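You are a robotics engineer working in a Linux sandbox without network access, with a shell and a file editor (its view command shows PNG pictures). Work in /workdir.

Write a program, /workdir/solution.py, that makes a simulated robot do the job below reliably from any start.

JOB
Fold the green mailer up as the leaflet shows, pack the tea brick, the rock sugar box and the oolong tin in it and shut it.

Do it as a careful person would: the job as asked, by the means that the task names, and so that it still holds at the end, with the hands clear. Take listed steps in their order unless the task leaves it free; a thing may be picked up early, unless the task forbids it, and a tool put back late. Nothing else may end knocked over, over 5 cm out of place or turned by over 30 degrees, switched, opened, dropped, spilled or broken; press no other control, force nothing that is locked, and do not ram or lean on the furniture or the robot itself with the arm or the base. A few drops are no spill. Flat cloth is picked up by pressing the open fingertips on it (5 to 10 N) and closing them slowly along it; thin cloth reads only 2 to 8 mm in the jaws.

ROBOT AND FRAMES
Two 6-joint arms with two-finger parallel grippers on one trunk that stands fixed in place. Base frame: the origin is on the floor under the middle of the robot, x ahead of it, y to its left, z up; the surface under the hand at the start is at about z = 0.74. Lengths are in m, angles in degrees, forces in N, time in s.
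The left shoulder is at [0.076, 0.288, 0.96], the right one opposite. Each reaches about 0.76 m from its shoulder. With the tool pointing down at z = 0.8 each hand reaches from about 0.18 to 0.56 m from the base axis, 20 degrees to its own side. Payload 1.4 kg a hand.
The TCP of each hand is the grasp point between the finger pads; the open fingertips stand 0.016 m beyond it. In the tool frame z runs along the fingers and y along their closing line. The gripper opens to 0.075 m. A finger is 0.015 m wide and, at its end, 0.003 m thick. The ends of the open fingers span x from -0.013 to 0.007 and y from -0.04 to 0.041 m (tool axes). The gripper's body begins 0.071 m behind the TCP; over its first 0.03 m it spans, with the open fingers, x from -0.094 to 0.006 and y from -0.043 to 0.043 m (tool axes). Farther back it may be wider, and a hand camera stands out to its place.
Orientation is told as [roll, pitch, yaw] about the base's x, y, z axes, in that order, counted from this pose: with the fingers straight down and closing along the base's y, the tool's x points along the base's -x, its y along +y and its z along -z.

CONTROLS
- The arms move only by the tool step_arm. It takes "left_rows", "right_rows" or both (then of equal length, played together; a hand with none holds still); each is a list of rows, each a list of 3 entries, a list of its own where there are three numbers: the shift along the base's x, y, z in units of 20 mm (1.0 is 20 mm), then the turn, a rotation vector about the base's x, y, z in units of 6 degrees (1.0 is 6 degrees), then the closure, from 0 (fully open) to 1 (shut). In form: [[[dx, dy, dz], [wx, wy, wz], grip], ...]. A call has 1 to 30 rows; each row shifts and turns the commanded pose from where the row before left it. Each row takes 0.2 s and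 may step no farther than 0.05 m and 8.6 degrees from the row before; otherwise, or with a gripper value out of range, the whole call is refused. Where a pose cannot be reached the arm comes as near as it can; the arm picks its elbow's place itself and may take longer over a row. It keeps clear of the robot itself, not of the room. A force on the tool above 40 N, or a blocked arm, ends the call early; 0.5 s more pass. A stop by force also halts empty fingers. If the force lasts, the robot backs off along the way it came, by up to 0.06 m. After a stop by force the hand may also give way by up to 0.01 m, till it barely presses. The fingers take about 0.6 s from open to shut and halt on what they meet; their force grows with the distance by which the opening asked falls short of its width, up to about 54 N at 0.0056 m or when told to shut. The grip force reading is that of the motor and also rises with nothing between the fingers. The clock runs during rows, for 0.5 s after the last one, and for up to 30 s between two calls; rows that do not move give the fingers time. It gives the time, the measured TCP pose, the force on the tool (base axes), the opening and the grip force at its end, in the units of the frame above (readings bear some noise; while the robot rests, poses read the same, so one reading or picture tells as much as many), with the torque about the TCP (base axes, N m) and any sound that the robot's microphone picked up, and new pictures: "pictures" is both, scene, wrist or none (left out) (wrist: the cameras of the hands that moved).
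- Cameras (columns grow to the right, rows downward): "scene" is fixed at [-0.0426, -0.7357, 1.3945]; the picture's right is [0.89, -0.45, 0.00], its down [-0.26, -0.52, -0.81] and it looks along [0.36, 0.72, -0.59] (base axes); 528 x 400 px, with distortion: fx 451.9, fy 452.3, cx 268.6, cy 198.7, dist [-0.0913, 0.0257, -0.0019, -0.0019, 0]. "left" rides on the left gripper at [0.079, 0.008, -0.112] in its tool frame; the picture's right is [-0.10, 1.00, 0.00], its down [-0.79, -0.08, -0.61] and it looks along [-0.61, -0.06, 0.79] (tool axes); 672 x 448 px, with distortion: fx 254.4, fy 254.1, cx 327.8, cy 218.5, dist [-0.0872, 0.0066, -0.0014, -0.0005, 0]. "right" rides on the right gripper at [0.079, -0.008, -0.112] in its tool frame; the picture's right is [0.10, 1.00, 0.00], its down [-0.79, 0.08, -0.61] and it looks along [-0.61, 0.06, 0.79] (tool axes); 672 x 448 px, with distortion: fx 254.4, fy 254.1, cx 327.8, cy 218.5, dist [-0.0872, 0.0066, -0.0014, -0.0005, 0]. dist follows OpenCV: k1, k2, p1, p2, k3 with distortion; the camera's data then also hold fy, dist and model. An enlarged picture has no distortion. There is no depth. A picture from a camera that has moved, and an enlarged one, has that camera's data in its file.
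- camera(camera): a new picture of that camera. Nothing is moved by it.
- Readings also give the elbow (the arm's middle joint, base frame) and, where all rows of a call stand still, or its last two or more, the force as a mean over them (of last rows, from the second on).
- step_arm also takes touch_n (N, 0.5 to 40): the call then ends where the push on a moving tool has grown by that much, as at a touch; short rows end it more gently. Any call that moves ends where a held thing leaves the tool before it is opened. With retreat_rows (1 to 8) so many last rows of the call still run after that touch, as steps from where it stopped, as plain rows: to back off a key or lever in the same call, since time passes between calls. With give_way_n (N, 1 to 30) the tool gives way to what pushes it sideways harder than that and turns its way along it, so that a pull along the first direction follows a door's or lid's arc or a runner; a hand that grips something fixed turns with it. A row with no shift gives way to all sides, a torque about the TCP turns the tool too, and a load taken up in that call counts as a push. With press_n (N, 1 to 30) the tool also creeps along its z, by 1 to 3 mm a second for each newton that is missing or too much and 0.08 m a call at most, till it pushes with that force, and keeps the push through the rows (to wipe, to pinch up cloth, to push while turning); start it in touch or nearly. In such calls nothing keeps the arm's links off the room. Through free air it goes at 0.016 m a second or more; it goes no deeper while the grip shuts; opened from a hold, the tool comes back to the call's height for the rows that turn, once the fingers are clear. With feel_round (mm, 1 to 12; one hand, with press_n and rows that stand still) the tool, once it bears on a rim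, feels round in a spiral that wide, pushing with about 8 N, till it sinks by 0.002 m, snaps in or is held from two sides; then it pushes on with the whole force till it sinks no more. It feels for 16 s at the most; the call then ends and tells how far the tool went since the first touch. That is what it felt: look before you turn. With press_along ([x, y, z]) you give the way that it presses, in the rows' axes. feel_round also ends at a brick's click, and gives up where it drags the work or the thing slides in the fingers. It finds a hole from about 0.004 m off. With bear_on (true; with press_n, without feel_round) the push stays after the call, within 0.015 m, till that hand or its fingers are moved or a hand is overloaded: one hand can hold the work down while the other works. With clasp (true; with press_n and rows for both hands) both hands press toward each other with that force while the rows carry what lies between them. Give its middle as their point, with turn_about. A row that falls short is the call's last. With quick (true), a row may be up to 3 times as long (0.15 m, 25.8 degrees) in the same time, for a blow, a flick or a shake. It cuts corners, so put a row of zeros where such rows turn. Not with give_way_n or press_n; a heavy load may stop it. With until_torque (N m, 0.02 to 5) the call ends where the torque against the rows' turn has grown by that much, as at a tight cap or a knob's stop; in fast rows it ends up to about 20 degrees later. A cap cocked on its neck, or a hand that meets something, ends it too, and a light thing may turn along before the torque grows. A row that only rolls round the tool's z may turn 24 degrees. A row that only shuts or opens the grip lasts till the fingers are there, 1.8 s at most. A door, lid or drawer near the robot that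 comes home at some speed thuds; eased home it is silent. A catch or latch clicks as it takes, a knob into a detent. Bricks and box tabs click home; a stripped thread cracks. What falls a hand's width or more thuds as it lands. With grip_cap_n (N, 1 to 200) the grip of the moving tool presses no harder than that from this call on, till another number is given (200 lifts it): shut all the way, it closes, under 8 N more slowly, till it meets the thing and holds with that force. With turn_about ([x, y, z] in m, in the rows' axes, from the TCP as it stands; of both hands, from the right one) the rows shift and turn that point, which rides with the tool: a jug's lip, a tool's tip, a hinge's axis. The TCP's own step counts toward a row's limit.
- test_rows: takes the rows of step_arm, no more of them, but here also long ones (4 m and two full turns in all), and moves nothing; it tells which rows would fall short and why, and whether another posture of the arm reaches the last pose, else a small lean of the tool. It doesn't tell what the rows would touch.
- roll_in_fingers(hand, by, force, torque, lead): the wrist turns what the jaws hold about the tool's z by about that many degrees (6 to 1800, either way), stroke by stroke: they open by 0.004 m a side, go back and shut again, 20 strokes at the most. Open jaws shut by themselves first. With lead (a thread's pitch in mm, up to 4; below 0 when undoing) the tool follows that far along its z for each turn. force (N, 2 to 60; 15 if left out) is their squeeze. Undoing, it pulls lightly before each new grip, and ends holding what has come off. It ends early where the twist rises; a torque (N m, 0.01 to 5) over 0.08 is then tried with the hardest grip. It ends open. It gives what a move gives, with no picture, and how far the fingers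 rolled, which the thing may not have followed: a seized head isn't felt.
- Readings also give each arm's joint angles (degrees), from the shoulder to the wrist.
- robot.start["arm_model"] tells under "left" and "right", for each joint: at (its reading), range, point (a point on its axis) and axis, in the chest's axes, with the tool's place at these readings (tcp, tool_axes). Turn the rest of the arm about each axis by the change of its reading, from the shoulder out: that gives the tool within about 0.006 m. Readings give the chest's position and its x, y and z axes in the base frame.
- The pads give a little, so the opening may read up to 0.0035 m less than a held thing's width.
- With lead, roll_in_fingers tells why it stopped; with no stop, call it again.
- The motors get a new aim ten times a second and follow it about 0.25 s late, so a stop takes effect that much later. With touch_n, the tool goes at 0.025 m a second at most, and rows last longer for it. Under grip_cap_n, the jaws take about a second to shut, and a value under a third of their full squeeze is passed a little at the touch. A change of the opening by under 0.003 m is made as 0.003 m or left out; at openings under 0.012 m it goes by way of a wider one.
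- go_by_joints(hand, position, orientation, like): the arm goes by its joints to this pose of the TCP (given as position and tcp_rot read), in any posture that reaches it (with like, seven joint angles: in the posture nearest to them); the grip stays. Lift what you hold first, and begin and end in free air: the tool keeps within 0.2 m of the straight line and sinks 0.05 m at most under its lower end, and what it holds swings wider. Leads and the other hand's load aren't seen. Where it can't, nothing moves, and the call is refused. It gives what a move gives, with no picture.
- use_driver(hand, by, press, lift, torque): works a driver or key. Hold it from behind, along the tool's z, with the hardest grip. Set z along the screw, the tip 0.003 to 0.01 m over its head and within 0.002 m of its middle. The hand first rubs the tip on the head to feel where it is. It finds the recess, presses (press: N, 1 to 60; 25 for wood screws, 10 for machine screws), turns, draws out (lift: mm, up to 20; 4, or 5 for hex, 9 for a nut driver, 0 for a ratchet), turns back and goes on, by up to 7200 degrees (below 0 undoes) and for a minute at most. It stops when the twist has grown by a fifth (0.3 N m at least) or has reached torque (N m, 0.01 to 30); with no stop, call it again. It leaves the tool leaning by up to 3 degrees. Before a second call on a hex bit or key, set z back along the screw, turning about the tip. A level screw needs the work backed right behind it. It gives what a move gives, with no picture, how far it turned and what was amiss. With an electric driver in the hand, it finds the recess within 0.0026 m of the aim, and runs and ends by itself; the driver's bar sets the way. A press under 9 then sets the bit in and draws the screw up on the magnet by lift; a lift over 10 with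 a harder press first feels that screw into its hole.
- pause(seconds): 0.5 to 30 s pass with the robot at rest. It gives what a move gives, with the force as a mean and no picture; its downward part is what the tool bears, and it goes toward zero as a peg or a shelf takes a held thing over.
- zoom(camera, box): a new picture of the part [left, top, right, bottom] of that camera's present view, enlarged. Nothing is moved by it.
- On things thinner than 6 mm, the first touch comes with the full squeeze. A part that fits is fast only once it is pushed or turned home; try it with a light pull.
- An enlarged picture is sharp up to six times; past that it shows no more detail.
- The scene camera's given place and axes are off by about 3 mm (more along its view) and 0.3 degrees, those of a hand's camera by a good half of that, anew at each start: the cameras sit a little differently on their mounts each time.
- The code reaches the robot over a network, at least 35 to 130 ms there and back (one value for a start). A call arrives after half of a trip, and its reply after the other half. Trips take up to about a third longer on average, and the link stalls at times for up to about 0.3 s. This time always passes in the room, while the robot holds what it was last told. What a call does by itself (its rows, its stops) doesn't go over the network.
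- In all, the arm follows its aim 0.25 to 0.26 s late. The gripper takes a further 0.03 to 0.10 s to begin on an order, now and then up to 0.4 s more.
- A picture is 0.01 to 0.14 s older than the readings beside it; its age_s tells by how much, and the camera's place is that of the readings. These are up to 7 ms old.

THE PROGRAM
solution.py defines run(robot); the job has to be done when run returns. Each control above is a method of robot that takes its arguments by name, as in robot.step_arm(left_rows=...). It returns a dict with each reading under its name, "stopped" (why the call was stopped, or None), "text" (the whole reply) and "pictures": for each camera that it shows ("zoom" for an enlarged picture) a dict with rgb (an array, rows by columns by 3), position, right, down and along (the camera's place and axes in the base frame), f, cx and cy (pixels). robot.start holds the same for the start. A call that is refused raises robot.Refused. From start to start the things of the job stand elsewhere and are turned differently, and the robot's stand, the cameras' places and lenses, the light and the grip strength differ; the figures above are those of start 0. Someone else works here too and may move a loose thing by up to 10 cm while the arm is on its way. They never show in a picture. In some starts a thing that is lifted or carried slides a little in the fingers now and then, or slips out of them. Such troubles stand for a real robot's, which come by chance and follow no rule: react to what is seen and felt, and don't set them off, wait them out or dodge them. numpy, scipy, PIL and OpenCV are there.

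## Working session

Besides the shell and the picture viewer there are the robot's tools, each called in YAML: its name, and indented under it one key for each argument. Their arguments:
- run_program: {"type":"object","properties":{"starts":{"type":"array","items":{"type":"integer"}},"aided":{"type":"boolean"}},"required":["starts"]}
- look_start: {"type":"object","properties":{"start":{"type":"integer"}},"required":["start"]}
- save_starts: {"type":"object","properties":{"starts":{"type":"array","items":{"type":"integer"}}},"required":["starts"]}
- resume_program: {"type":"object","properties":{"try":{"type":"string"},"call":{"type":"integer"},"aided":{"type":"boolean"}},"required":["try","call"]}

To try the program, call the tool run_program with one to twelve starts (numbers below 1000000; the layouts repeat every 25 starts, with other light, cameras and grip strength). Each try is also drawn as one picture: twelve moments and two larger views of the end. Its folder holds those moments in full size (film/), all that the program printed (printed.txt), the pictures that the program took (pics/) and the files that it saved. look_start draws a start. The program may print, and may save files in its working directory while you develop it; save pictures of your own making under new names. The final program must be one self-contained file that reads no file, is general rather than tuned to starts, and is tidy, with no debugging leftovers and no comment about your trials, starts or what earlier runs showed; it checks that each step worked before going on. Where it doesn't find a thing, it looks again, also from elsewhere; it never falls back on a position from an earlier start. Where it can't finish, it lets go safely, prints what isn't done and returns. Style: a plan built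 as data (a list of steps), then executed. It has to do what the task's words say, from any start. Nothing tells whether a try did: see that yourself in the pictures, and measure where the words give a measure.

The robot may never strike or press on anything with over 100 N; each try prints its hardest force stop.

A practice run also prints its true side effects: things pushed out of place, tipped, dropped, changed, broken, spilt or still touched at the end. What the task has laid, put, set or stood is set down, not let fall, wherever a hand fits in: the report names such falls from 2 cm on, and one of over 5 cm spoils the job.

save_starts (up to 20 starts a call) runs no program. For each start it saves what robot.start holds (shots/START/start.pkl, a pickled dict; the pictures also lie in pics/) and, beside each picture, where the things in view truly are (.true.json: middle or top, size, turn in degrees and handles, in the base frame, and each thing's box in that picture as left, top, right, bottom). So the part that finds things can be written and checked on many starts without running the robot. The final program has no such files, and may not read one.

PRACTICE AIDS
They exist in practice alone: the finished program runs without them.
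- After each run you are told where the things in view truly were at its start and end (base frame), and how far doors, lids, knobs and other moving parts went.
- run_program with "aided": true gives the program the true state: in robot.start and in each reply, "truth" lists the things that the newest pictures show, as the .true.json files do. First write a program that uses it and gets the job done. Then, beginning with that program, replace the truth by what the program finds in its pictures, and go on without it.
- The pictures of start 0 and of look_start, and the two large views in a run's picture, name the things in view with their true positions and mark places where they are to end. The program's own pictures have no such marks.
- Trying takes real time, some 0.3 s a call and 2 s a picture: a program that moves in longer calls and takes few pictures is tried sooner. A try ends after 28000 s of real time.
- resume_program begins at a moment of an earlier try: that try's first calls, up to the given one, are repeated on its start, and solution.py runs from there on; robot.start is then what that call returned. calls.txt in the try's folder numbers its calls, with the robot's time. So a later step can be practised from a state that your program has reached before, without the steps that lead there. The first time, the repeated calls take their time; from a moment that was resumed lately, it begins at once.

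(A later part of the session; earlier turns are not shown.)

```bash
cd /workdir && cat src/e_job.py src/e_things.py src/f_lay.py
```

```text
# ---------------------------------------------------------------- what is known of the work

class Job:
    def __init__(self, robot):
        self.rig = Rig(robot)
        self.mailer = Mailer(pose([440, 0, TABLE]))
        self.rounds = []
        self.places, self.last_places = {}, {}

    def believe(self, mailer):
        self.mailer = mailer
        self.rig.obstacles = self.things()

    def things(self, without=None):
        """Points all over the mailer and the items."""
        return np.vstack([self.mailer.cloud()] + [apply(self.places[item.name], body(item) * [share, share, 1])
                                                  for item in ITEMS if item.name in self.places and item is not without
                                                  for share in (1, 0.7, 0.35)])

    def put(self, item, place):
        """Note where the item lies; None if that isn't known."""
        self.places.pop(item.name, None)
        if place is not None:
            self.places[item.name] = self.last_places[item.name] = place
        self.believe(self.mailer)

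    def notice(self, view, items=ITEMS):
        """Note the places of those items that the view shows, and give them."""
        spots = {item: spot_item(item, view, self.mailer) for item in items}
        for item, spot in spots.items():
            if spot:
                self.put(item, spot.place)
        return [item for item in items if spots[item]]

    def look(self, unsure=None, shift=4, states=({},)):
        """Bring the model up to date.

        unsure gives the range of each crease that has been worked on, states the ways in which it may have been left.
        """
        views = [self.rig.view(hand) for hand in self.rig.hands] + [self.rig.view()]
        fit = max((track_mailer(self.mailer.folded(state), views, unsure or {}, shift) for state in states), key=merit)
        if fit.support < 40 or fit.misfit > 0.5:
            raise Trouble("the mailer isn't seen as expected")
        self.believe(fit.mailer)
        return fit

    def let_go(self):
        """Stop pushing, open jaws that hold something, and draw the hands back."""
        rig = self.rig
        rig.refresh(rig.left)
        for hand in rig.hands:
            hand.restart(hand.command, hand.way.grip)
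        rig.move({hand: hand.way._replace(grip=closure(hand.opening + 16) if hand.opening > 0.4 else hand.way.grip)
                  for hand in rig.hands}, rest=3, may_stop=True)
        for hand in rig.hands:
            ways = [pose([0, 0, up]) @ hand.aim @ pose([0, 0, -back]) for back, up in ((55, 15), (0, 55), (25, 0))]
            if hand.aim[2, 3] < TABLE + 200:
                rig.move({hand: next((way for way in ways if hand.room(way) > 1), hand.aim)}, pace=15, may_stop=True)

    def stand_back(self, *hands, grip=None):
        """Take these hands up to their own sides, from where they overlook the work."""
        for hand in hands or self.rig.hands:
            post = looking_at(np.array([400, 70 * hand.side, TABLE]), tool(-40 * hand.side), 420)
            if grip is not None or max(gap(hand.aim, post)) > 1:
                self.rig.travel(hand, post, grip)


def find_blank(job, attempt):
    rig = job.rig
    for hand in rig.hands[::-1]:
        target = np.array([430 + 50 * attempt, 60 * hand.side, TABLE])
        rig.travel(hand, looking_at(target, tool(-20 * hand.side, -12), 440), OPEN)
    doubt = (3, 0.5) if job.rounds else (20, 5)
    views = [rig.view()] + [rig.view(hand, doubt) for hand in rig.hands]
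    fit = search_mailer(Mailer(pose([440, 0, TABLE])), views, 240, 180)
    if fit.support < 200 or fit.misfit > 0.5:
        raise Trouble("the flat mailer isn't to be seen")
    job.believe(fit.mailer)


def gauge_arms(job, attempt, postures):
    """Look at the flat blank in many postures: its known outline shows how far the joints' readings are off."""
    rig, sightings = job.rig, []
    if attempt:
        find_blank(job, 0)
    middle = apply(job.mailer.pose, [0, 60, 0])
    for hand in rig.hands:
        job.stand_back(rig.other(hand))
        for roll, pitch, yaw, distance, ahead in postures:
            axes = tool(-roll * hand.side, pitch, yaw * hand.side)
            choices = [looking_at(middle + [ahead - back, aside * hand.side, 0], axes, distance)
                       for back in (0, 50, 100, 150) for aside in (0, 60, 120)]
            for tip in choices:
                if hand.room(tip) > 6 and hand.points(tip)[:, 0].max() < 620:
                    rig.travel(hand, tip)
                    sightings.append(sight_blank(rig, hand, job.mailer, (4, 1) if job.rounds else (20, 5)))
                    break
    sightings = [s for s in sightings if s]
    if min(sum(s.hand == name for s in sightings) for name in HANDS) < 0.6 * len(postures):
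        raise Trouble("the blank was lost from sight")
    rounds = job.rounds + [(job.mailer.pose, sightings)]
    arms, blanks, misfit = solve_arms(rounds)
    if misfit > 4:
        raise Trouble("the blank moved while it was looked at")
    job.rounds = rounds
    for hand in rig.hands:
        goal = hand.goal - hand.offset
        hand.offset, hand.mount = arms[hand.name]
        hand.goal = goal + hand.offset
        hand.way = hand.way._replace(tip=pose(-hand.trim) @ hand.tip_at(hand.goal))
    job.believe(Mailer(blanks[-1]))


# ---------------------------------------------------------------- handling the items

ITEM_GRIP = 9
HOVER = pose([0, 0, 75])
REACH_LIMIT = np.array([645, 570])     # the leaflet and the wall stand beyond
# points of the table, and the yaw of the hand that looks at them
LOOKOUTS = [(x, y * side, yaw) for x, y, yaw in ((420, 370, 90), (420, 230, 90), (330, 380, 0), (540, 380, 0), (420, 490, 90),
                                                 (540, 110, 0), (300, 110, 0)) for side in (-1, 1)]
Hold = namedtuple("Hold", "merit hand width pick drop goal load")


def overlook(job, point, yaw=0):
    """A view of this point of the table from as nearly above as can be, from the hand on its side."""
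    rig = job.rig
    hand = rig.left if point[1] > 40 else rig.right
    job.stand_back(rig.other(hand))
    for pitch, distance in product((8, 0, -15, -30, -45, -60), (320, 390)):
        tip = looking_at(np.array([*point[:2], TABLE]), tool(0, pitch, -yaw * hand.side), distance)
        inside = (hand.points(tip, FULL_OPEN)[:, :2] < REACH_LIMIT).all()
        if inside and hand.room(tip) > 6 and hand.margin(tip, FULL_OPEN, rig.obstacles) > 12:
            rig.travel(hand, tip, OPEN)
            break
    return rig.view(hand)


def find_item(job, item):
    """Look for the item where it was last, then from ever farther places."""
    targets = LOOKOUTS + [(*job.mailer.pose[:2, 3], 0)]
    if item.name in job.last_places:
        last = job.last_places[item.name][:2, 3]
        targets = [(*last, 0)] + sorted(targets, key=lambda target: np.linalg.norm(target[:2] - last))
    job.put(item, None)
    for *point, yaw in targets:
        if item in job.notice(overlook(job, point, yaw), [other for other in ITEMS if other.name not in job.places]):
            return
    raise Trouble(f"the {item.name} isn't to be seen")


def holds(item):
    """Fingertip poses on the item, from the middle of its foot, each with the width between the jaws and a cost.

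    The item may be set down on one edge, so that the hand leans away from a wall.
    """
    for yaw, lean in product((0, 90, 180, 270), (0, -15, -31, -42, 14)):
        width, axes = item.size[1 - yaw % 180 // 90], rz(yaw) @ tool(0, lean)
        tips = [(pose([0, 0, width / 2 * abs(sin(tilt))], turn(tilt * rz(yaw)[:, 0])), abs(tilt) / 3) for tilt in (0, -7, 7, -13, 13)]
        if width < FULL_OPEN - 8:
            yield pose(axes @ [3, 0, 7] + [0, 0, 12 + 4 * abs(sin(lean))], axes), tips, width, abs(lean + 8) / 12 + width / 4


def choose_hold(job, item, goals):
    """The best way for one hand to take the item from its place to one of the goals, the earlier the better."""
    things, place, best = job.things(without=item), job.places[item.name], Hold(-np.inf, *[None] * 6)
    things = things[things[:, 2] > TABLE + 2 * CARD]
    at_place, *at_goals = [things[np.linalg.norm(things - where[:3, 3], axis=1) < 260] for where in [place] + goals]

    def ease(hand, tip, opening, near):
        room = min(hand.room(tip), hand.room(HOVER @ tip))
        if room < 5:
            return -np.inf
        beyond = (hand.points(tip)[:, :2] - np.maximum(REACH_LIMIT, tip[:2, 3] + 45)).max()
        free = min(8 - beyond / 2, *(hand.margin(pose([0, 0, z]) @ tip, opening, near) for z in (0, 40)))
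        return min(room - 20, 0) / 3 + 2 * min(free - 8, 0) if free > -2 else -np.inf

    for hand, (hold, tilts, width, cost) in product(job.rig.hands, holds(item)):
        picks = [place @ pose(R=rz(yaw)) @ hold for yaw in range(0, 360, max(item.symmetry, 30))]
        picks = [(ease(hand, pick, min(width + 22, FULL_OPEN), at_place), pick) for pick in picks if pick[1, 3] * hand.side > -120]
        pick_ease, pick = max(picks, key=lambda choice: choice[0], default=(-np.inf, None))
        for (k, goal), (tilt, tilt_cost) in product(enumerate(goals), tilts):
            value = pick_ease - cost - tilt_cost - k / 2
            if value > best.merit and goal[1, 3] * hand.side > -90:
                value += ease(hand, goal @ tilt @ hold, width + 6, at_goals[k])
                if value > best.merit:
                    best = Hold(value, hand, width, pick, goal @ tilt @ hold, goal, apply(inverse(hold), body(item)))
    return best if best.hand else None


def hover_over(job, item, goals):
    """Bring a hand over the item, and aim anew till its camera shows the item where it was expected."""
    rig = job.rig
    for _ in range(5):
        if item.name not in job.places:
            find_item(job, item)
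        hold, expected = choose_hold(job, item, goals), job.places[item.name]
        if not hold:
            return None
        job.stand_back(rig.other(hold.hand))
        rig.travel(hold.hand, HOVER @ hold.pick, OPEN)
        rig.settle(hold.hand)
        if item not in job.notice(rig.view(hold.hand), [item]):
            job.put(item, None)
            continue
        seen = job.places[item.name]
        twist = wrap(heading(seen[:, 0]) - heading(expected[:, 0]), item.symmetry) * (item.symmetry == 180)
        shift = (seen - expected)[:3, 3]
        tell('hover %s %.1f' % (shift, twist))
        if np.linalg.norm(shift) < 9 and abs(twist) < 8:
            return hold._replace(pick=pose(shift) @ about(expected[:3, 3], rz(twist)) @ hold.pick)
    raise Trouble(f"the {item.name} doesn't stay in sight")


def pick_up(job, item, hold):
    rig, hand = job.rig, hold.hand
    rig.move({hand: Way(pose([0, 0, 24]) @ hold.pick, grip=closure(hold.width + 22))}, pace=25, rest=1)
    rig.settle(hand)
    rig.move({hand: hold.pick}, pace=8, rest=1)
    if (hand.tip - hand.aim)[2, 3] < 6:
        rig.set_grip(hand, SHUT, ITEM_GRIP)
    job.put(item, None)
    tell('gripped %.1f of %.0f %s' % (hand.opening, hold.width, (hand.tip - hand.aim)[:3, 3]))
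    if not -6 < hand.opening - hold.width < 5:
        release(job, hold)
        raise Trouble(f"the {item.name} isn't in the jaws")


def release(job, hold):
    rig, hand = job.rig, hold.hand
    rig.move({hand: [hand.aim, Way(hand.aim, grip=closure(max(hand.opening, hold.width) + 6))]}, rest=3, may_stop=True)
    rig.move({hand: HOVER @ hand.aim}, pace=20, may_stop=True)


def lower(job, hand, tip):
    """Take the load down till something bears it."""
    job.rig.settle(hand)
    job.rig.move({hand: pose([0, 0, 24]) @ tip}, pace=15, rest=1)
    job.rig.settle(hand)
    job.rig.move({hand: [tip, Way(tip, (0, 0, -3))]}, pace=7, rest=2)
    tell('down %s' % (hand.tip - hand.aim)[:3, 3])
    if (hand.tip - hand.aim)[2, 3] < -7:
        raise Trouble("nothing bears the load")


def carry(job, item, hold, slide=(0, 0, 0)):
    """Take the item low over the table to its goal, and slide it on from there."""
    rig, hand = job.rig, hold.hand

    def above(tip):
        return pose([0, 0, 78 if is_within(job.mailer, tip[:3, 3]) else 30]) @ tip

    pick_up(job, item, hold)
    try:
        rig.move({hand: above(hold.pick)}, pace=12)
        beside = pose([-25, hand.side * (HALF_LENGTH + 85) + (job.mailer.pose - hold.drop)[1, 3], 30]) @ hold.drop
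        if is_within(job.mailer, hold.goal[:3, 3]) and (hold.pick - beside)[1, 3] * hand.side > 40:
            rig.travel(hand, beside, load=hold.load)
        rig.travel(hand, above(hold.drop), load=hold.load)
        lower(job, hand, hold.drop)
        rig.move({hand: [hold.drop, pose(slide) @ hold.drop]}, pace=4, rest=1)
    except Trouble:
        if abs(rig.refresh(hand).opening - hold.width) < 6:
            rig.travel(hand, above(hold.pick), load=hold.load)
            lower(job, hand, hold.pick)
            release(job, hold)
        raise
    release(job, hold)
    job.put(item, pose(slide) @ hold.goal)


# ---------------------------------------------------------------- making room

def is_in_the_way(job, point):
    """Whether a thing there would meet the blank on its way to the work spot, or the hands at their work."""
    shift = WORK_SPOT - apply(job.mailer.pose, BLANK_MIDDLE)
    card = job.mailer.cloud()
    swept = min(np.linalg.norm(card + share * shift - point, axis=1).min() for share in np.linspace(0, 1, 6))
    return swept < 60 or np.linalg.norm(point - WORK_SPOT - [10, 0, 0]) < 335


def park(job, item):
    """Set the item down out of the way, on its side of the table, lying as it will in the box if that can be."""
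    here = job.places[item.name][:3, 3]
    others = [place[:3, 3] for name, place in job.places.items() if name != item.name]
    points = [np.array([x, y * np.sign(here[1]), TABLE]) for x in (390, 425, 460, 495, 530, 565) for y in (375, 410, 445)]
    points = [point for point in points if not is_in_the_way(job, point * [1, 0.95, 1])
              and all(np.linalg.norm(point - other) > 92 for other in others)]
    points.sort(key=lambda point: abs(point[1]) + abs(point[0] - 400) / 3)
    hold = hover_over(job, item, [pose(point, rz(yaw)) for yaw in (0, 45, 135, 90) for point in points[:3]])
    if not hold:
        raise Trouble(f"the {item.name} can't be set aside")
    carry(job, item, hold)


def make_room(job, attempt):
    job.notice(job.rig.view())
    for item in ITEMS:
        if item.name not in job.places:
            find_item(job, item)
    for item in sorted(ITEMS, key=lambda item: -abs(job.places[item.name][1, 3])):
        if is_in_the_way(job, job.places[item.name][:3, 3]):
            park(job, item)

# ---------------------------------------------------------------- laying the blank out

WORK_SPOT = np.array([405, 0, TABLE])
BLANK_MIDDLE = np.array([0, 46, 0])
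DRAG_WEIGHT = 9


def fingertip(point, hand):
    """The shut fingertips upright over this point of the table, leaning away from the other hand."""
    choices = [pose([*point[:2], TABLE], tool(-roll * hand.side, pitch))
               for roll in (14, 24) for pitch in (-10, -20, -30)]
    return next((tip for tip in choices if hand.room(tip) > 10), choices[-1])


def firm_point(mailer, hand, places):
    """Where this hand turns the blank best: far from its middle, near a corner of a panel, and well on the table."""
    points = np.mgrid[-216:217:6, -108:280:6, 0:1].reshape(3, -1).T
    panels = panel_at(points)
    flat = np.flatnonzero(MOVES @ (abs(mailer.angles) > 4) == 0)
    inside = np.all([panel_at(points + 9 * step) == panels for step in CUBE], axis=0) & np.isin(panels, flat)
    boxes = np.array([[extreme([corner[:2] for corner in p.outline], axis=0) for extreme in (np.min, np.max)] for p in PANELS])
    spread = ((points[:, :2] - boxes[panels, 0]) * (boxes[panels, 1] - points[:, :2])).sum(1)
    x, y, _ = np.array([apply(place, points) for place in places]).T
    aside = (y - [apply(place, BLANK_MIDDLE)[1] for place in places]) * hand.side
    stray = np.max([352 - x, x - 495, 85 - aside, aside - 200, 0 * x], axis=(0, 2))
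    return points[np.where(inside, spread / ((points - BLANK_MIDDLE) ** 2 + 1).sum(1) + stray / 20, np.inf).argmin()]


def drag(job, goal, hands):
    """Press the fingertips on the flat blank and take it to the goal pose. One hand only shifts it."""
    rig, start = job.rig, job.mailer.level()
    places = [blend(start @ pose(BLANK_MIDDLE), goal @ pose(BLANK_MIDDLE), s) @ pose(-BLANK_MIDDLE) for s in np.linspace(0, 1, 7)]
    shift = apply(inverse(start), goal[:3, 3])
    paths = {}
    for hand in hands:
        point = firm_point(job.mailer, hand, places) if len(hands) > 1 else BLANK_MIDDLE + 45 * shift / np.linalg.norm(shift)
        spots = np.array([apply(place, point) for place in places])
        axes = min((fingertip(spot, hand)[:3, :3] for spot in spots), key=lambda R: abs(R[2, 2]))
        pulls = np.gradient(spots, axis=0)
        pulls *= 0.48 * DRAG_WEIGHT / (np.linalg.norm(pulls, axis=1)[:, None] + 0.2)
        paths[hand] = [Way(pose(spot + [0, 0, 1], axes), pull - [0, 0, DRAG_WEIGHT]) for spot, pull in zip(spots, pulls)]
        rig.travel(hand, pose([0, 0, 22]) @ paths[hand][0].tip, SHUT)
    rig.move({hand: landing(ways[0].tip, DRAG_WEIGHT) for hand, ways in paths.items()}, pace=8, rest=1)
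    rig.move(paths, pace=14, rest=1)
    rig.move({hand: [Way(hand.aim, (0, 0, -4)), hand.aim, pose([0, 0, 40]) @ hand.aim] for hand in paths})
    tell('dragged to %s' % where(Mailer(goal)))
    job.mailer.pose = blend(start, goal, 0.85)


def off_spot(mailer):
    """How far the blank is from lying straight at the work spot; up to 1 is good."""
    return np.linalg.norm([*(mailer.pose[:2, 3] - WORK_SPOT[:2]) / [12, 24], wrap(mailer.yaw, 180) / 4.5])


def lay_blank(job, attempt):
    """Bring the blank to the work spot, with its front and back walls to the two hands."""
    rig = job.rig
    for _ in range(8):
        job.stand_back()
        job.look(shift=20)
        if off_spot(job.mailer) < 1 + attempt / 2:
            return
        now = job.mailer.level()
        middle, twist = apply(now, BLANK_MIDDLE), -wrap(job.mailer.yaw, 180)
        target = WORK_SPOT + (rz(job.mailer.yaw + twist) @ BLANK_MIDDLE if abs(twist) < 45 else 0)
        shift = target - middle
        if np.linalg.norm(shift) > 75:
            drag(job, pose(shift) @ now, [rig.left if (middle + target)[1] > 0 else rig.right])
        else:
            drag(job, pose(shift) @ about(middle, rz(np.clip(1.1 * twist, -45, 45))) @ now, rig.hands)
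    raise Trouble("the blank doesn't come to lie straight")
```

```bash
cd /workdir && cat src/g_walls.py src/h_sides.py
```

```text
# ---------------------------------------------------------------- front and back wall

class Crease:
    """Axes at a crease of the base that runs away from the robot: x along it, y across it to the base's middle, z up.

    hand is the one outside the crease, helper the other. They are mirrored as needed, so a roll above 0
    always leans the gripper to the outside.
    """

    def __init__(self, job, panel):
        level = job.mailer.level()
        self.origin = apply(level, [*PANELS[INDEX[panel]].hinge, 0])
        inward = (level[:3, 3] - self.origin) / np.linalg.norm(level[:3, 3] - self.origin)
        self.mirror = np.sign(inward[1])
        self.axes = np.array([np.cross(inward, [0, 0, self.mirror]), inward, [0, 0, 1]]).T
        self.hand = job.rig.right if self.mirror > 0 else job.rig.left
        self.helper = job.rig.other(self.hand)

    def way(self, point, roll, pitch=-12, yaw=0, push=(0, 0, 0), grip=None, finger=0):
        """With finger, the point is that of a fingertip this far inward from the middle of the jaws."""
        R = self.axes @ tool(roll, pitch, yaw) @ np.diag([1, self.mirror, 1])
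        touch = finger * self.mirror
        return Way(pose(self.origin + self.axes @ point - touch * R[:, 1], R), self.axes @ push, grip, touch)

    def local(self, point):
        return (point - self.origin) @ self.axes

    def angle_at(self, hand):
        """How far a panel is folded that leans on this hand's fingertips."""
        _, y, z = self.local(hand.tip[:3, 3])
        return heading([-y, z - CARD / 2]) + np.degrees(FINGERTIP / np.hypot(y, z))


FINGERTIP = 3.5
ALONG = -40


def on_panel(angle, radius, x=ALONG):
    """Where fingertips touch the outer face of a panel that is folded by this angle."""
    return np.array([x, -radius * cos(angle) - FINGERTIP * sin(angle), CARD / 2 + radius * sin(angle) - FINGERTIP * cos(angle)])


def inward(angle):
    return np.array([0, sin(angle), cos(angle)])


def crease_moment(angle, rest):
    """About what a long crease resists with, in N mm."""
    return np.clip(6.5 * (angle - rest), 0, 170 + angle)


def hold_down(rig, hand, way, force):
    """Press the shut fingertips on the card."""
    rig.travel(hand, pose([0, 0, 20]) @ way.tip, SHUT)
    rig.move({hand: landing(way.tip, force)}, pace=8, rest=1)


def let_up(rig, hand, height=40):
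    rig.move({hand: [hand.aim, hand.aim @ pose([0, 0, -height])]})


def pinch_front(job, attempt):
    """Pinch the flat front wall between its edge and the base, and tip the gripper over to start the crease."""
    rig = job.rig
    for tip_over, enough in ((28, 17), (42, 17), (42, 14), (42, 12)):
        if off_spot(job.mailer) > 2:
            lay_blank(job, 0)
        crease = Crease(job, "front")
        hand = crease.hand
        job.stand_back(crease.helper)
        pitch = next((pitch for pitch in (-12, -16, -20)
                      if hand.room(crease.way([ALONG, 11.5, 1], -tip_over, pitch, finger=FULL_OPEN / 2).tip) > 3), -25)

        def jaw(z, roll, press=0):
            return crease.way([ALONG, 11.5, z], roll, pitch, push=[0, 0, -press], finger=FULL_OPEN / 2)

        upright = 4 if job.mailer["front"] < 5 else 0
        rig.travel(hand, jaw(22, upright).tip, OPEN)
        rig.settle(hand)
        rig.move({hand: [jaw(1, upright, press) for press in (0, 2, 2, 22)]}, pace=8, rest=1)
        rig.set_grip(hand, SHUT, cap=15)
        stop = rig.move({hand: [jaw(1, -roll, 22) for roll in span(0, tip_over, 4)]}, rest=1, may_stop=True)
        if not stop:
            rig.move({hand: [jaw(1, -15, 22), jaw(1, -15, 3)]}, may_stop=True)
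        rig.set_grip(hand, OPEN)
        rig.move({hand: pose([0, 0, 50]) @ hand.aim})
        rig.travel(hand, crease.way([ALONG, -120, 60], 50).tip, SHUT)
        job.look({"front": (0, 35)}, shift=6)
        if job.mailer["front"] > enough:
            return
    raise Trouble("the front wall doesn't come up")


def tilt_base(job, attempt):
    """Hold the back wall down and raise the whole base by the front wall: that starts the back crease."""
    if off_spot(job.mailer) > 2.4 and job.mailer["back"] < 5:
        lay_blank(job, 1)
    rig, front, back = job.rig, Crease(job, "front"), Crease(job, "back")
    hand, depth = front.hand, 2 * HALF_WIDTH
    hold_down(rig, back.hand, back.way([ALONG + 20, -16, 1], 38), 14)
    lean = job.mailer["front"] + 5
    rig.travel(hand, front.way([ALONG, -85, 20], 55).tip, SHUT)
    rig.move({hand: front.way([ALONG, -68, 4], 55)}, pace=10)
    rig.settle(hand)
    touch = on_panel(lean, 36) - [0, depth, 0]

    def raised(angle, force):
        return front.way(rx(-angle) @ touch + [0, depth, 0], np.interp(angle, [30, 100], [55, 35]), push=force * inward(angle + 8))

    rig.move({hand: [front.way([ALONG, touch[1] + depth, 4], 55), raised(0, 0)]}, pace=8)
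    rig.move({hand: [raised(angle, min(angle / 7, 2)) for angle in span(0, 100, 6)]}, pace=20, rest=1)
    rig.move({hand: [raised(angle, 0) for angle in span(100, 35, 8)] + [front.way([ALONG, -70, 90], 55)]}, pace=25)

    def lowered(angle):
        return back.way(rx(angle) @ [ALONG + 20, 52, 3], np.interp(angle, [0, 70], [22, 38]))

    rig.move({back.hand: [back.hand.aim, back.way([ALONG + 20, -8, 30], 38)]})
    rig.move({back.hand: [lowered(angle) for angle in span(75, 0, 8)]}, pace=10, rest=2)
    rig.move({back.hand: back.way([ALONG + 20, 70, 90], 22)})
    job.mailer["back"] = 50
    job.believe(job.mailer)
    job.stand_back()
    job.look({"front": (10, 45), "back": (25, 70)}, shift=15)


# where the helper holds the base (from the crease; its roll, pitch and force), and how far out the hand comes in from
WALL_WORK = {"back": (90, -44, -12, 15, 165), "front": (64, 0, 0, 18, 60)}


def press_over(job, wall, peak):
    """Push the wall over to about this angle and let it spring back. Gives the angle that it reached."""
    rig, crease, rest, radius = job.rig, Crease(job, wall), job.mailer[wall], 43
    hand, helper = crease.hand, crease.helper
    inside, roll, pitch, weight, outside = WALL_WORK[wall]
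    holder = crease.way([ALONG + 20, inside, 1], roll, pitch)

    def pushed(angles, extra=0, share=1):
        forces = [share * (crease_moment(angle, rest) / radius + extra) * inward(angle) for angle in angles]
        return {hand: [crease.way(on_panel(angle, radius), np.interp(angle, [75, 150], [55, 40]),
                                  np.interp(angle, [75, 150], [-18, -28]), push=force)
                       for angle, force in zip(angles, forces)],
                helper: [Way(holder.tip, crease.axes @ [0, -0.6 * force[1], -weight]) for force in forces]}

    start = pushed([rest - 13])[hand][0]
    job.stand_back(hand)
    hold_down(rig, helper, holder, weight)
    rig.travel(hand, pose(crease.axes @ [0, -outside, 12]) @ start.tip, SHUT)
    rig.move({hand: [pose(crease.axes @ [0, -30, 0]) @ start.tip, start]}, pace=18)
    rig.move(pushed(span(rest - 13, peak, 7)), rest=2)
    extra = 0
    for _ in range(5):
        short = peak - crease.angle_at(hand)
        tell('at %.0f extra %.1f' % (peak - short, extra))
        if short < 3:
            break
        extra += min(0.25 * short, 3)
        rig.move(pushed([peak], extra), rest=2)
    reached = crease.angle_at(hand)
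    rig.move(pushed(span(peak, 62, 9), share=0.4))
    rig.move({hand: pose(crease.axes @ [0, -90, 15]) @ hand.aim, helper: holder})
    rig.move({helper: pose([0, 0, 70]) @ holder.tip})
    job.mailer[wall] = max(rest, 0.6 * reached - 10)
    for side in HANDS:
        ear = f"{side} {wall} ear"
        job.mailer[ear] = min(job.mailer[ear], np.interp(reached, [140, 155, 165, 175], [0, -15, -35, -50]))
    job.believe(job.mailer)
    return reached


def stand_wall(job, attempt, wall, peak, least):
    """Over-fold the wall so far that it springs back to nearly upright."""
    for _ in range(3):
        if job.mailer[wall] > least:
            return
        reached = press_over(job, wall, peak)
        job.stand_back()
        job.look({wall: (60, 98), f"left {wall} ear": (-55, 0), f"right {wall} ear": (-55, 0)}, shift=8)
        peak = min(reached + (least + 6 - job.mailer[wall]) / 0.6, 170)
    raise Trouble(f"the {wall} wall doesn't stay up")


# ---------------------------------------------------------------- ears and side walls

FACING = pose([430, 0, TABLE], rz(-90))
CARD_GRIP = 25
EARS = [f"{side} {end} ear" for side in HANDS for end in ("back", "front")]
STANDING = {"front": (65, 100), "back": (55, 100), **dict.fromkeys(EARS, (-50, 105))}


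def front_wall_grip(mailer, x, heel, lean):
    """Jaws over the top of the front wall at x, their heel toward this end of it and raised by lean."""
    frame = mailer.frames()[INDEX["front"]]
    along, down = -heel * frame[:3, 0], frame[:3, 1]
    return pose(apply(frame, [x, -94, CARD / 2]), np.array([along, np.cross(down, along), down]).T @ ry(-lean))


def has_card(hand):
    return 0.4 < hand.opening < 7


def take_front_wall(job, hand, tip):
    rig, up = job.rig, -job.mailer.frames()[INDEX["front"]][:3, 1]
    rig.travel(hand, pose(48 * up) @ tip, closure(32))
    rig.settle(hand)
    rig.move({hand: tip}, pace=15)
    rig.set_grip(hand, SHUT, CARD_GRIP)
    if not has_card(hand):
        raise Trouble("the front wall isn't in the jaws")


def leave_front_wall(job, hand):
    job.rig.set_grip(hand, closure(26))
    job.rig.move({hand: pose([0, 0, 55]) @ hand.aim}, may_stop=True)


def face_robot(job, attempt):
    """Turn and shift the box by its front wall, taking a new hold where the wrist can't turn on."""
    rig = job.rig
    for _ in range(5):
        now = job.mailer.level()
        distance, angle = gap(now, FACING)
        if distance < 12 and angle < 4:
            return
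        motions = [blend(now, FACING, share) @ inverse(now) for share in np.linspace(0, 1, 13)]
        choices = []
        for hand, heel, lean in product(rig.hands, (1, -1), (10, 30)):
            tip = front_wall_grip(job.mailer, -26 * heel, heel, lean)
            rooms = np.minimum.accumulate([min(hand.room(m @ tip), hand.room(pose([0, 0, 55]) @ m @ tip)) for m in motions])
            if tip[1, 3] * hand.side > -45:
                choices.append(((rooms > 4).sum(), rooms[0], hand, tip))
        count, _, hand, tip = max(choices, key=lambda choice: choice[:2])
        if count < 2:
            raise Trouble("neither hand reaches the front wall")
        job.stand_back(rig.other(hand))
        take_front_wall(job, hand, tip)
        rig.move({hand: [pose([0, 0, 1]) @ motion @ tip for motion in motions[:count]]}, pace=15, rest=1, may_stop=True)
        leave_front_wall(job, hand)
        job.mailer.pose = motions[count - 1] @ job.mailer.pose
        job.believe(job.mailer)
        job.stand_back()
        job.look(STANDING, shift=12)
    raise Trouble("the box doesn't come to face the robot")


def hold_base(job, crease, inside, roll):
    """The helper holds the base down, this far from the crease."""
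    holder = crease.way([-12, inside, 1], -roll, -24)
    job.stand_back(crease.hand)
    hold_down(job.rig, crease.helper, holder, 18)


def leave_base(job, crease):
    helper = crease.helper
    job.rig.move({helper: [helper.aim, pose([-10, 0, 70]) @ helper.aim]})


def fold_ear(job, attempt, side, end):
    """Push the ear round, well past square, so that it springs back to lie along the side."""
    rig, name, peak = job.rig, f"{side} {end} ear", 150
    for _ in range(3):
        rest = job.mailer[name]
        if rest > 68:
            return
        crease = Crease(job, f"{side} wall")
        hand = crease.hand

        def pushed(angle, share=1, beyond=0):
            """Behind a back ear, the gripper's heel is turned away from the wing above it."""
            frame = job.mailer.folded({name: angle}).frame(name)
            under_wing = np.interp(angle, [20, 80], [end == "back", 0])
            point = apply(frame, [-(138 + 3 * under_wing + beyond) * SIDE[side], 88 if end == "back" else -88, -5])
            force = share * 0.28 * crease_moment(angle, rest) / 42 * frame[:3, 2]
            pitch = np.interp(angle, [40, 150], [-10, -22]) if end == "back" else 0
            return crease.way(crease.local(point), 48 + 4 * under_wing, pitch, 90 + 30 * under_wing, push=force @ crease.axes)

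        hold_base(job, crease, 108, 15)
        rig.travel(hand, pushed(rest - 10, beyond=43).tip, SHUT)
        rig.settle(hand)
        rig.move({hand: [pushed(rest - 14, beyond=20)] + [pushed(angle) for angle in span(rest - 16, peak, 9)]}, pace=14, rest=2)
        tell('peak')
        rig.move({hand: [pushed(angle, 0.4) for angle in span(peak, 70, 12)]}, pace=20)
        rig.move({hand: hand.aim @ pose([0, 0, -60])})
        leave_base(job, crease)
        job.mailer[name] = 0.6 * peak - 10
        job.believe(job.mailer)
        job.stand_back()
        job.look(STANDING)
        peak = min(peak + (84 - job.mailer[name]) / 0.6, 185)
    raise Trouble(f"the {name} doesn't stay in")


def corner_grip(mailer, side, panel, point, lean):
    """Jaws over the upper edge of an ear or a wing, leaning away from its crease so that their heel clears the lid."""
    frame = mailer.frame(f"{side} {panel}")
    out, up = -SIDE[side] * frame[:3, 0], frame[:3, 1]
    axes = np.array([out, np.cross(-up, out), -up]).T @ ry(-lean)
    return pose(apply(frame, [-SIDE[side] * point[0], point[1], CARD / 2]), axes)


def square_back(job, hand):
    """Draw the back wall upright by this hand's back ear, and go on holding the box down by it."""
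    rig, start = job.rig, job.mailer["back"]

    def gripped(angle):
        return corner_grip(job.mailer.folded({"back": angle}), hand.name, "back ear", (138, 90), 42)

    rig.travel(hand, gripped(start) @ pose([0, 0, -45]), closure(36))
    rig.settle(hand)
    rig.move({hand: gripped(start)}, pace=15)
    rig.set_grip(hand, SHUT, 1.5 * CARD_GRIP)
    if not 0.4 < hand.opening < 12:
        raise Trouble("the back ear isn't in the jaws")
    rig.move({hand: [Way(gripped(angle), (0, 0, -12)) for angle in span(start, 91, 4)]}, pace=10, rest=2)
    rig.move({hand: Way(gripped(90), (0, 0, -4.5))}, rest=1)
    job.believe(job.mailer.folded({"back": 90}))


CHAIN_ALONG = -30
TABS = 2
SQUEEZES = (22, 22, 30, 16)     # how hard the jaws hold the doubled wall while they lean, try by try


def chain(side):
    return [f"{side} {name}" for name in ("wall", "top", "inner")]


def on_chain(total):
    """Where a fingertip touches the inner wall when the side's three creases are folded by this much in all."""
    def along(angle):
        return np.array([0, -cos(angle), sin(angle)])

    outer, slope = min(0.75 * total, 90), max(total, 52)
    edge = [CHAIN_ALONG, 0, CARD / 2] + 58.6 * along(outer) + 6.4 * along((outer + total) / 2) + 61.3 * along(total)
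    return edge - 22 * along(slope) - 2.5 * inward(slope)


def chain_force(total):
    """Past level, friction lets the fingertip push straight down; the jaws do the rest between them."""
    outer = min(0.75 * total, 90)
    force = 0.6 * max(crease_moment(outer, 0) / 100, crease_moment((total - outer) / 2, 0) / 38)
    return force * inward(min(total, 180))


def seat_tabs(rig, crease, hold):
    """Squeeze the doubled wall low down, then lean the jaws inward: that draws the tabs down into their slots."""
    hand = crease.hand

    def astride(opening, height, roll=0, press=0):
        return crease.way([CHAIN_ALONG, opening / 2 - 1 + 1.3 * roll, height], roll, -15, push=(0, 0, -press),
                          grip=closure(opening) if opening > 9 else SHUT)

    rig.move({hand: astride(38, 6, press=5)}, pace=6, rest=2)
    rig.move({hand: astride(38, 10, press=-1)}, pace=6, rest=2)
    tell('raised %s' % crease.local(hand.tip[:3, 3]))
    rig.move({hand: astride(9, 10, press=-1)}, pace=3, rest=3, grip_cap_n=50)
    tell('shut %.1f %s' % (hand.opening, crease.local(hand.tip[:3, 3])))
    if hand.opening < 12:
        rig.move({hand: hand.way}, rest=1, grip_cap_n=hold)
        for lean in (8, 15, 22):
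            stop = rig.move({hand: [astride(9, 4, -roll, 13) for roll in span(lean - 7, lean, 3)]}, rest=1, may_stop=True)
            tell('rolled %.1f %s %.1f' % (hand.opening, crease.local(hand.tip[:3, 3]), gap(hand.tip, astride(9, 0).tip)[1]))
            if stop or rig.clicks >= TABS:
                break
    rig.move({hand: hand.way._replace(grip=closure(30), push=0.5 * hand.way.push)}, may_stop=True)
    rig.move({hand: [astride(30, 3, -8, 6), astride(30, 6)]}, pace=4, rest=1)
    tell('open')


def roll_side(job, side):
    """Raise the outer wall and roll the inner wall over the ears."""
    rig, crease = job.rig, Crease(job, f"{side} wall")
    hand, helper = crease.hand, crease.helper

    def rolled(total, opening=0):
        return crease.way(on_chain(total), np.interp(total, [60, 125, 190], [48, 22, 0]), -15, push=chain_force(total),
                          grip=closure(opening), finger=opening / 2)

    def straddled(start, end):
        return [rolled(total, on_chain(total)[1] + np.interp(total, [125, 205, 225], [30, 24, 3]))
                for total in span(start, end, 5)]

    first = 12 if job.mailer[f"{side} wall"] < 22 else 45
    rig.travel(hand, crease.way([CHAIN_ALONG, -150, 30 if first == 12 else 50], 48, -15).tip, SHUT)
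    hold = front_wall_grip(job.mailer, 26 * SIDE[side], -SIDE[side], 40)
    take_front_wall(job, helper, hold)
    job.mailer["front"] = 89
    held = front_wall_grip(job.mailer, 26 * SIDE[side], -SIDE[side], 40)
    under = rolled(first).tip
    if first == 12:
        rig.move({helper: Way(pose([0, 0, 42]) @ hold, (0, 0, 0.5))}, pace=15)
    rig.move({hand: [pose(crease.axes @ [0, -25, 2]) @ under, under]}, pace=12, rest=1)
    tell('under')
    rig.move({helper: [hold, Way(held, (0, 0, -12))]}, pace=10, rest=1)
    rig.move({hand: [rolled(total) for total in span(first, 125, 7)] + [rolled(125, opening) for opening in span(0, 54, 9)]
              + straddled(125, 170)}, pace=16)
    tell('170')
    rig.move({helper: held})
    leave_front_wall(job, helper)
    square_back(job, helper)
    tell('squared %s' % (helper.tip - helper.aim)[:3, 3])
    rig.move({hand: straddled(170, 205)}, pace=16, rest=2)
    tell('205 %s' % (hand.tip - hand.aim)[:3, 3])
    rig.move({hand: straddled(205, 230)}, pace=8, rest=1)
    tell('230 %s' % (hand.tip - hand.aim)[:3, 3])
    for hold in SQUEEZES:
        seat_tabs(rig, crease, hold)
        if rig.clicks:
            break
    rig.move({hand: [way._replace(push=(0, 0, 0)) for way in straddled(230, 140)]}, pace=16)
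    tell('up %s' % (helper.tip - helper.aim)[:3, 3])
    rig.move({helper: Way(helper.aim, grip=closure(30))}, rest=1)
    rig.move({helper: helper.aim @ pose([0, 0, -45])}, pace=15)
    tell('free')
    job.believe(job.mailer.folded(dict(zip(chain(side), (90, 80, 100)))))
    job.stand_back()
    job.look(STANDING, shift=12)


def press_ridge(job, side):
    """Press on the inner corner of the side wall's ridge, so that its tabs sit deep."""
    rig, crease = job.rig, Crease(job, f"{side} wall")
    hand, ridge = crease.hand, crease.way([-10, 6, 62], -6, -10, 90).tip
    rig.travel(hand, pose([0, 0, 15]) @ ridge, closure(40))
    rig.settle(hand)
    rig.move({hand: landing(ridge, 20)}, pace=6, rest=2)
    tell('ridge %s' % (hand.tip - hand.aim)[:3, 3])
    let_up(rig, hand)
    job.stand_back(hand)


def lock_side(job, attempt, side):
    """Roll the side wall over its ears and press it home, till its tabs have clicked."""
    if not attempt:
        job.rig.clicks = 0
    if not job.rig.clicks:
        roll_side(job, side)
    press_ridge(job, side)
    if not job.rig.clicks:
        raise Trouble("the tabs didn't click home")
    job.mailer.lock(chain(side) + [f"{side} front ear", f"{side} back ear", "front", "back"])
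```

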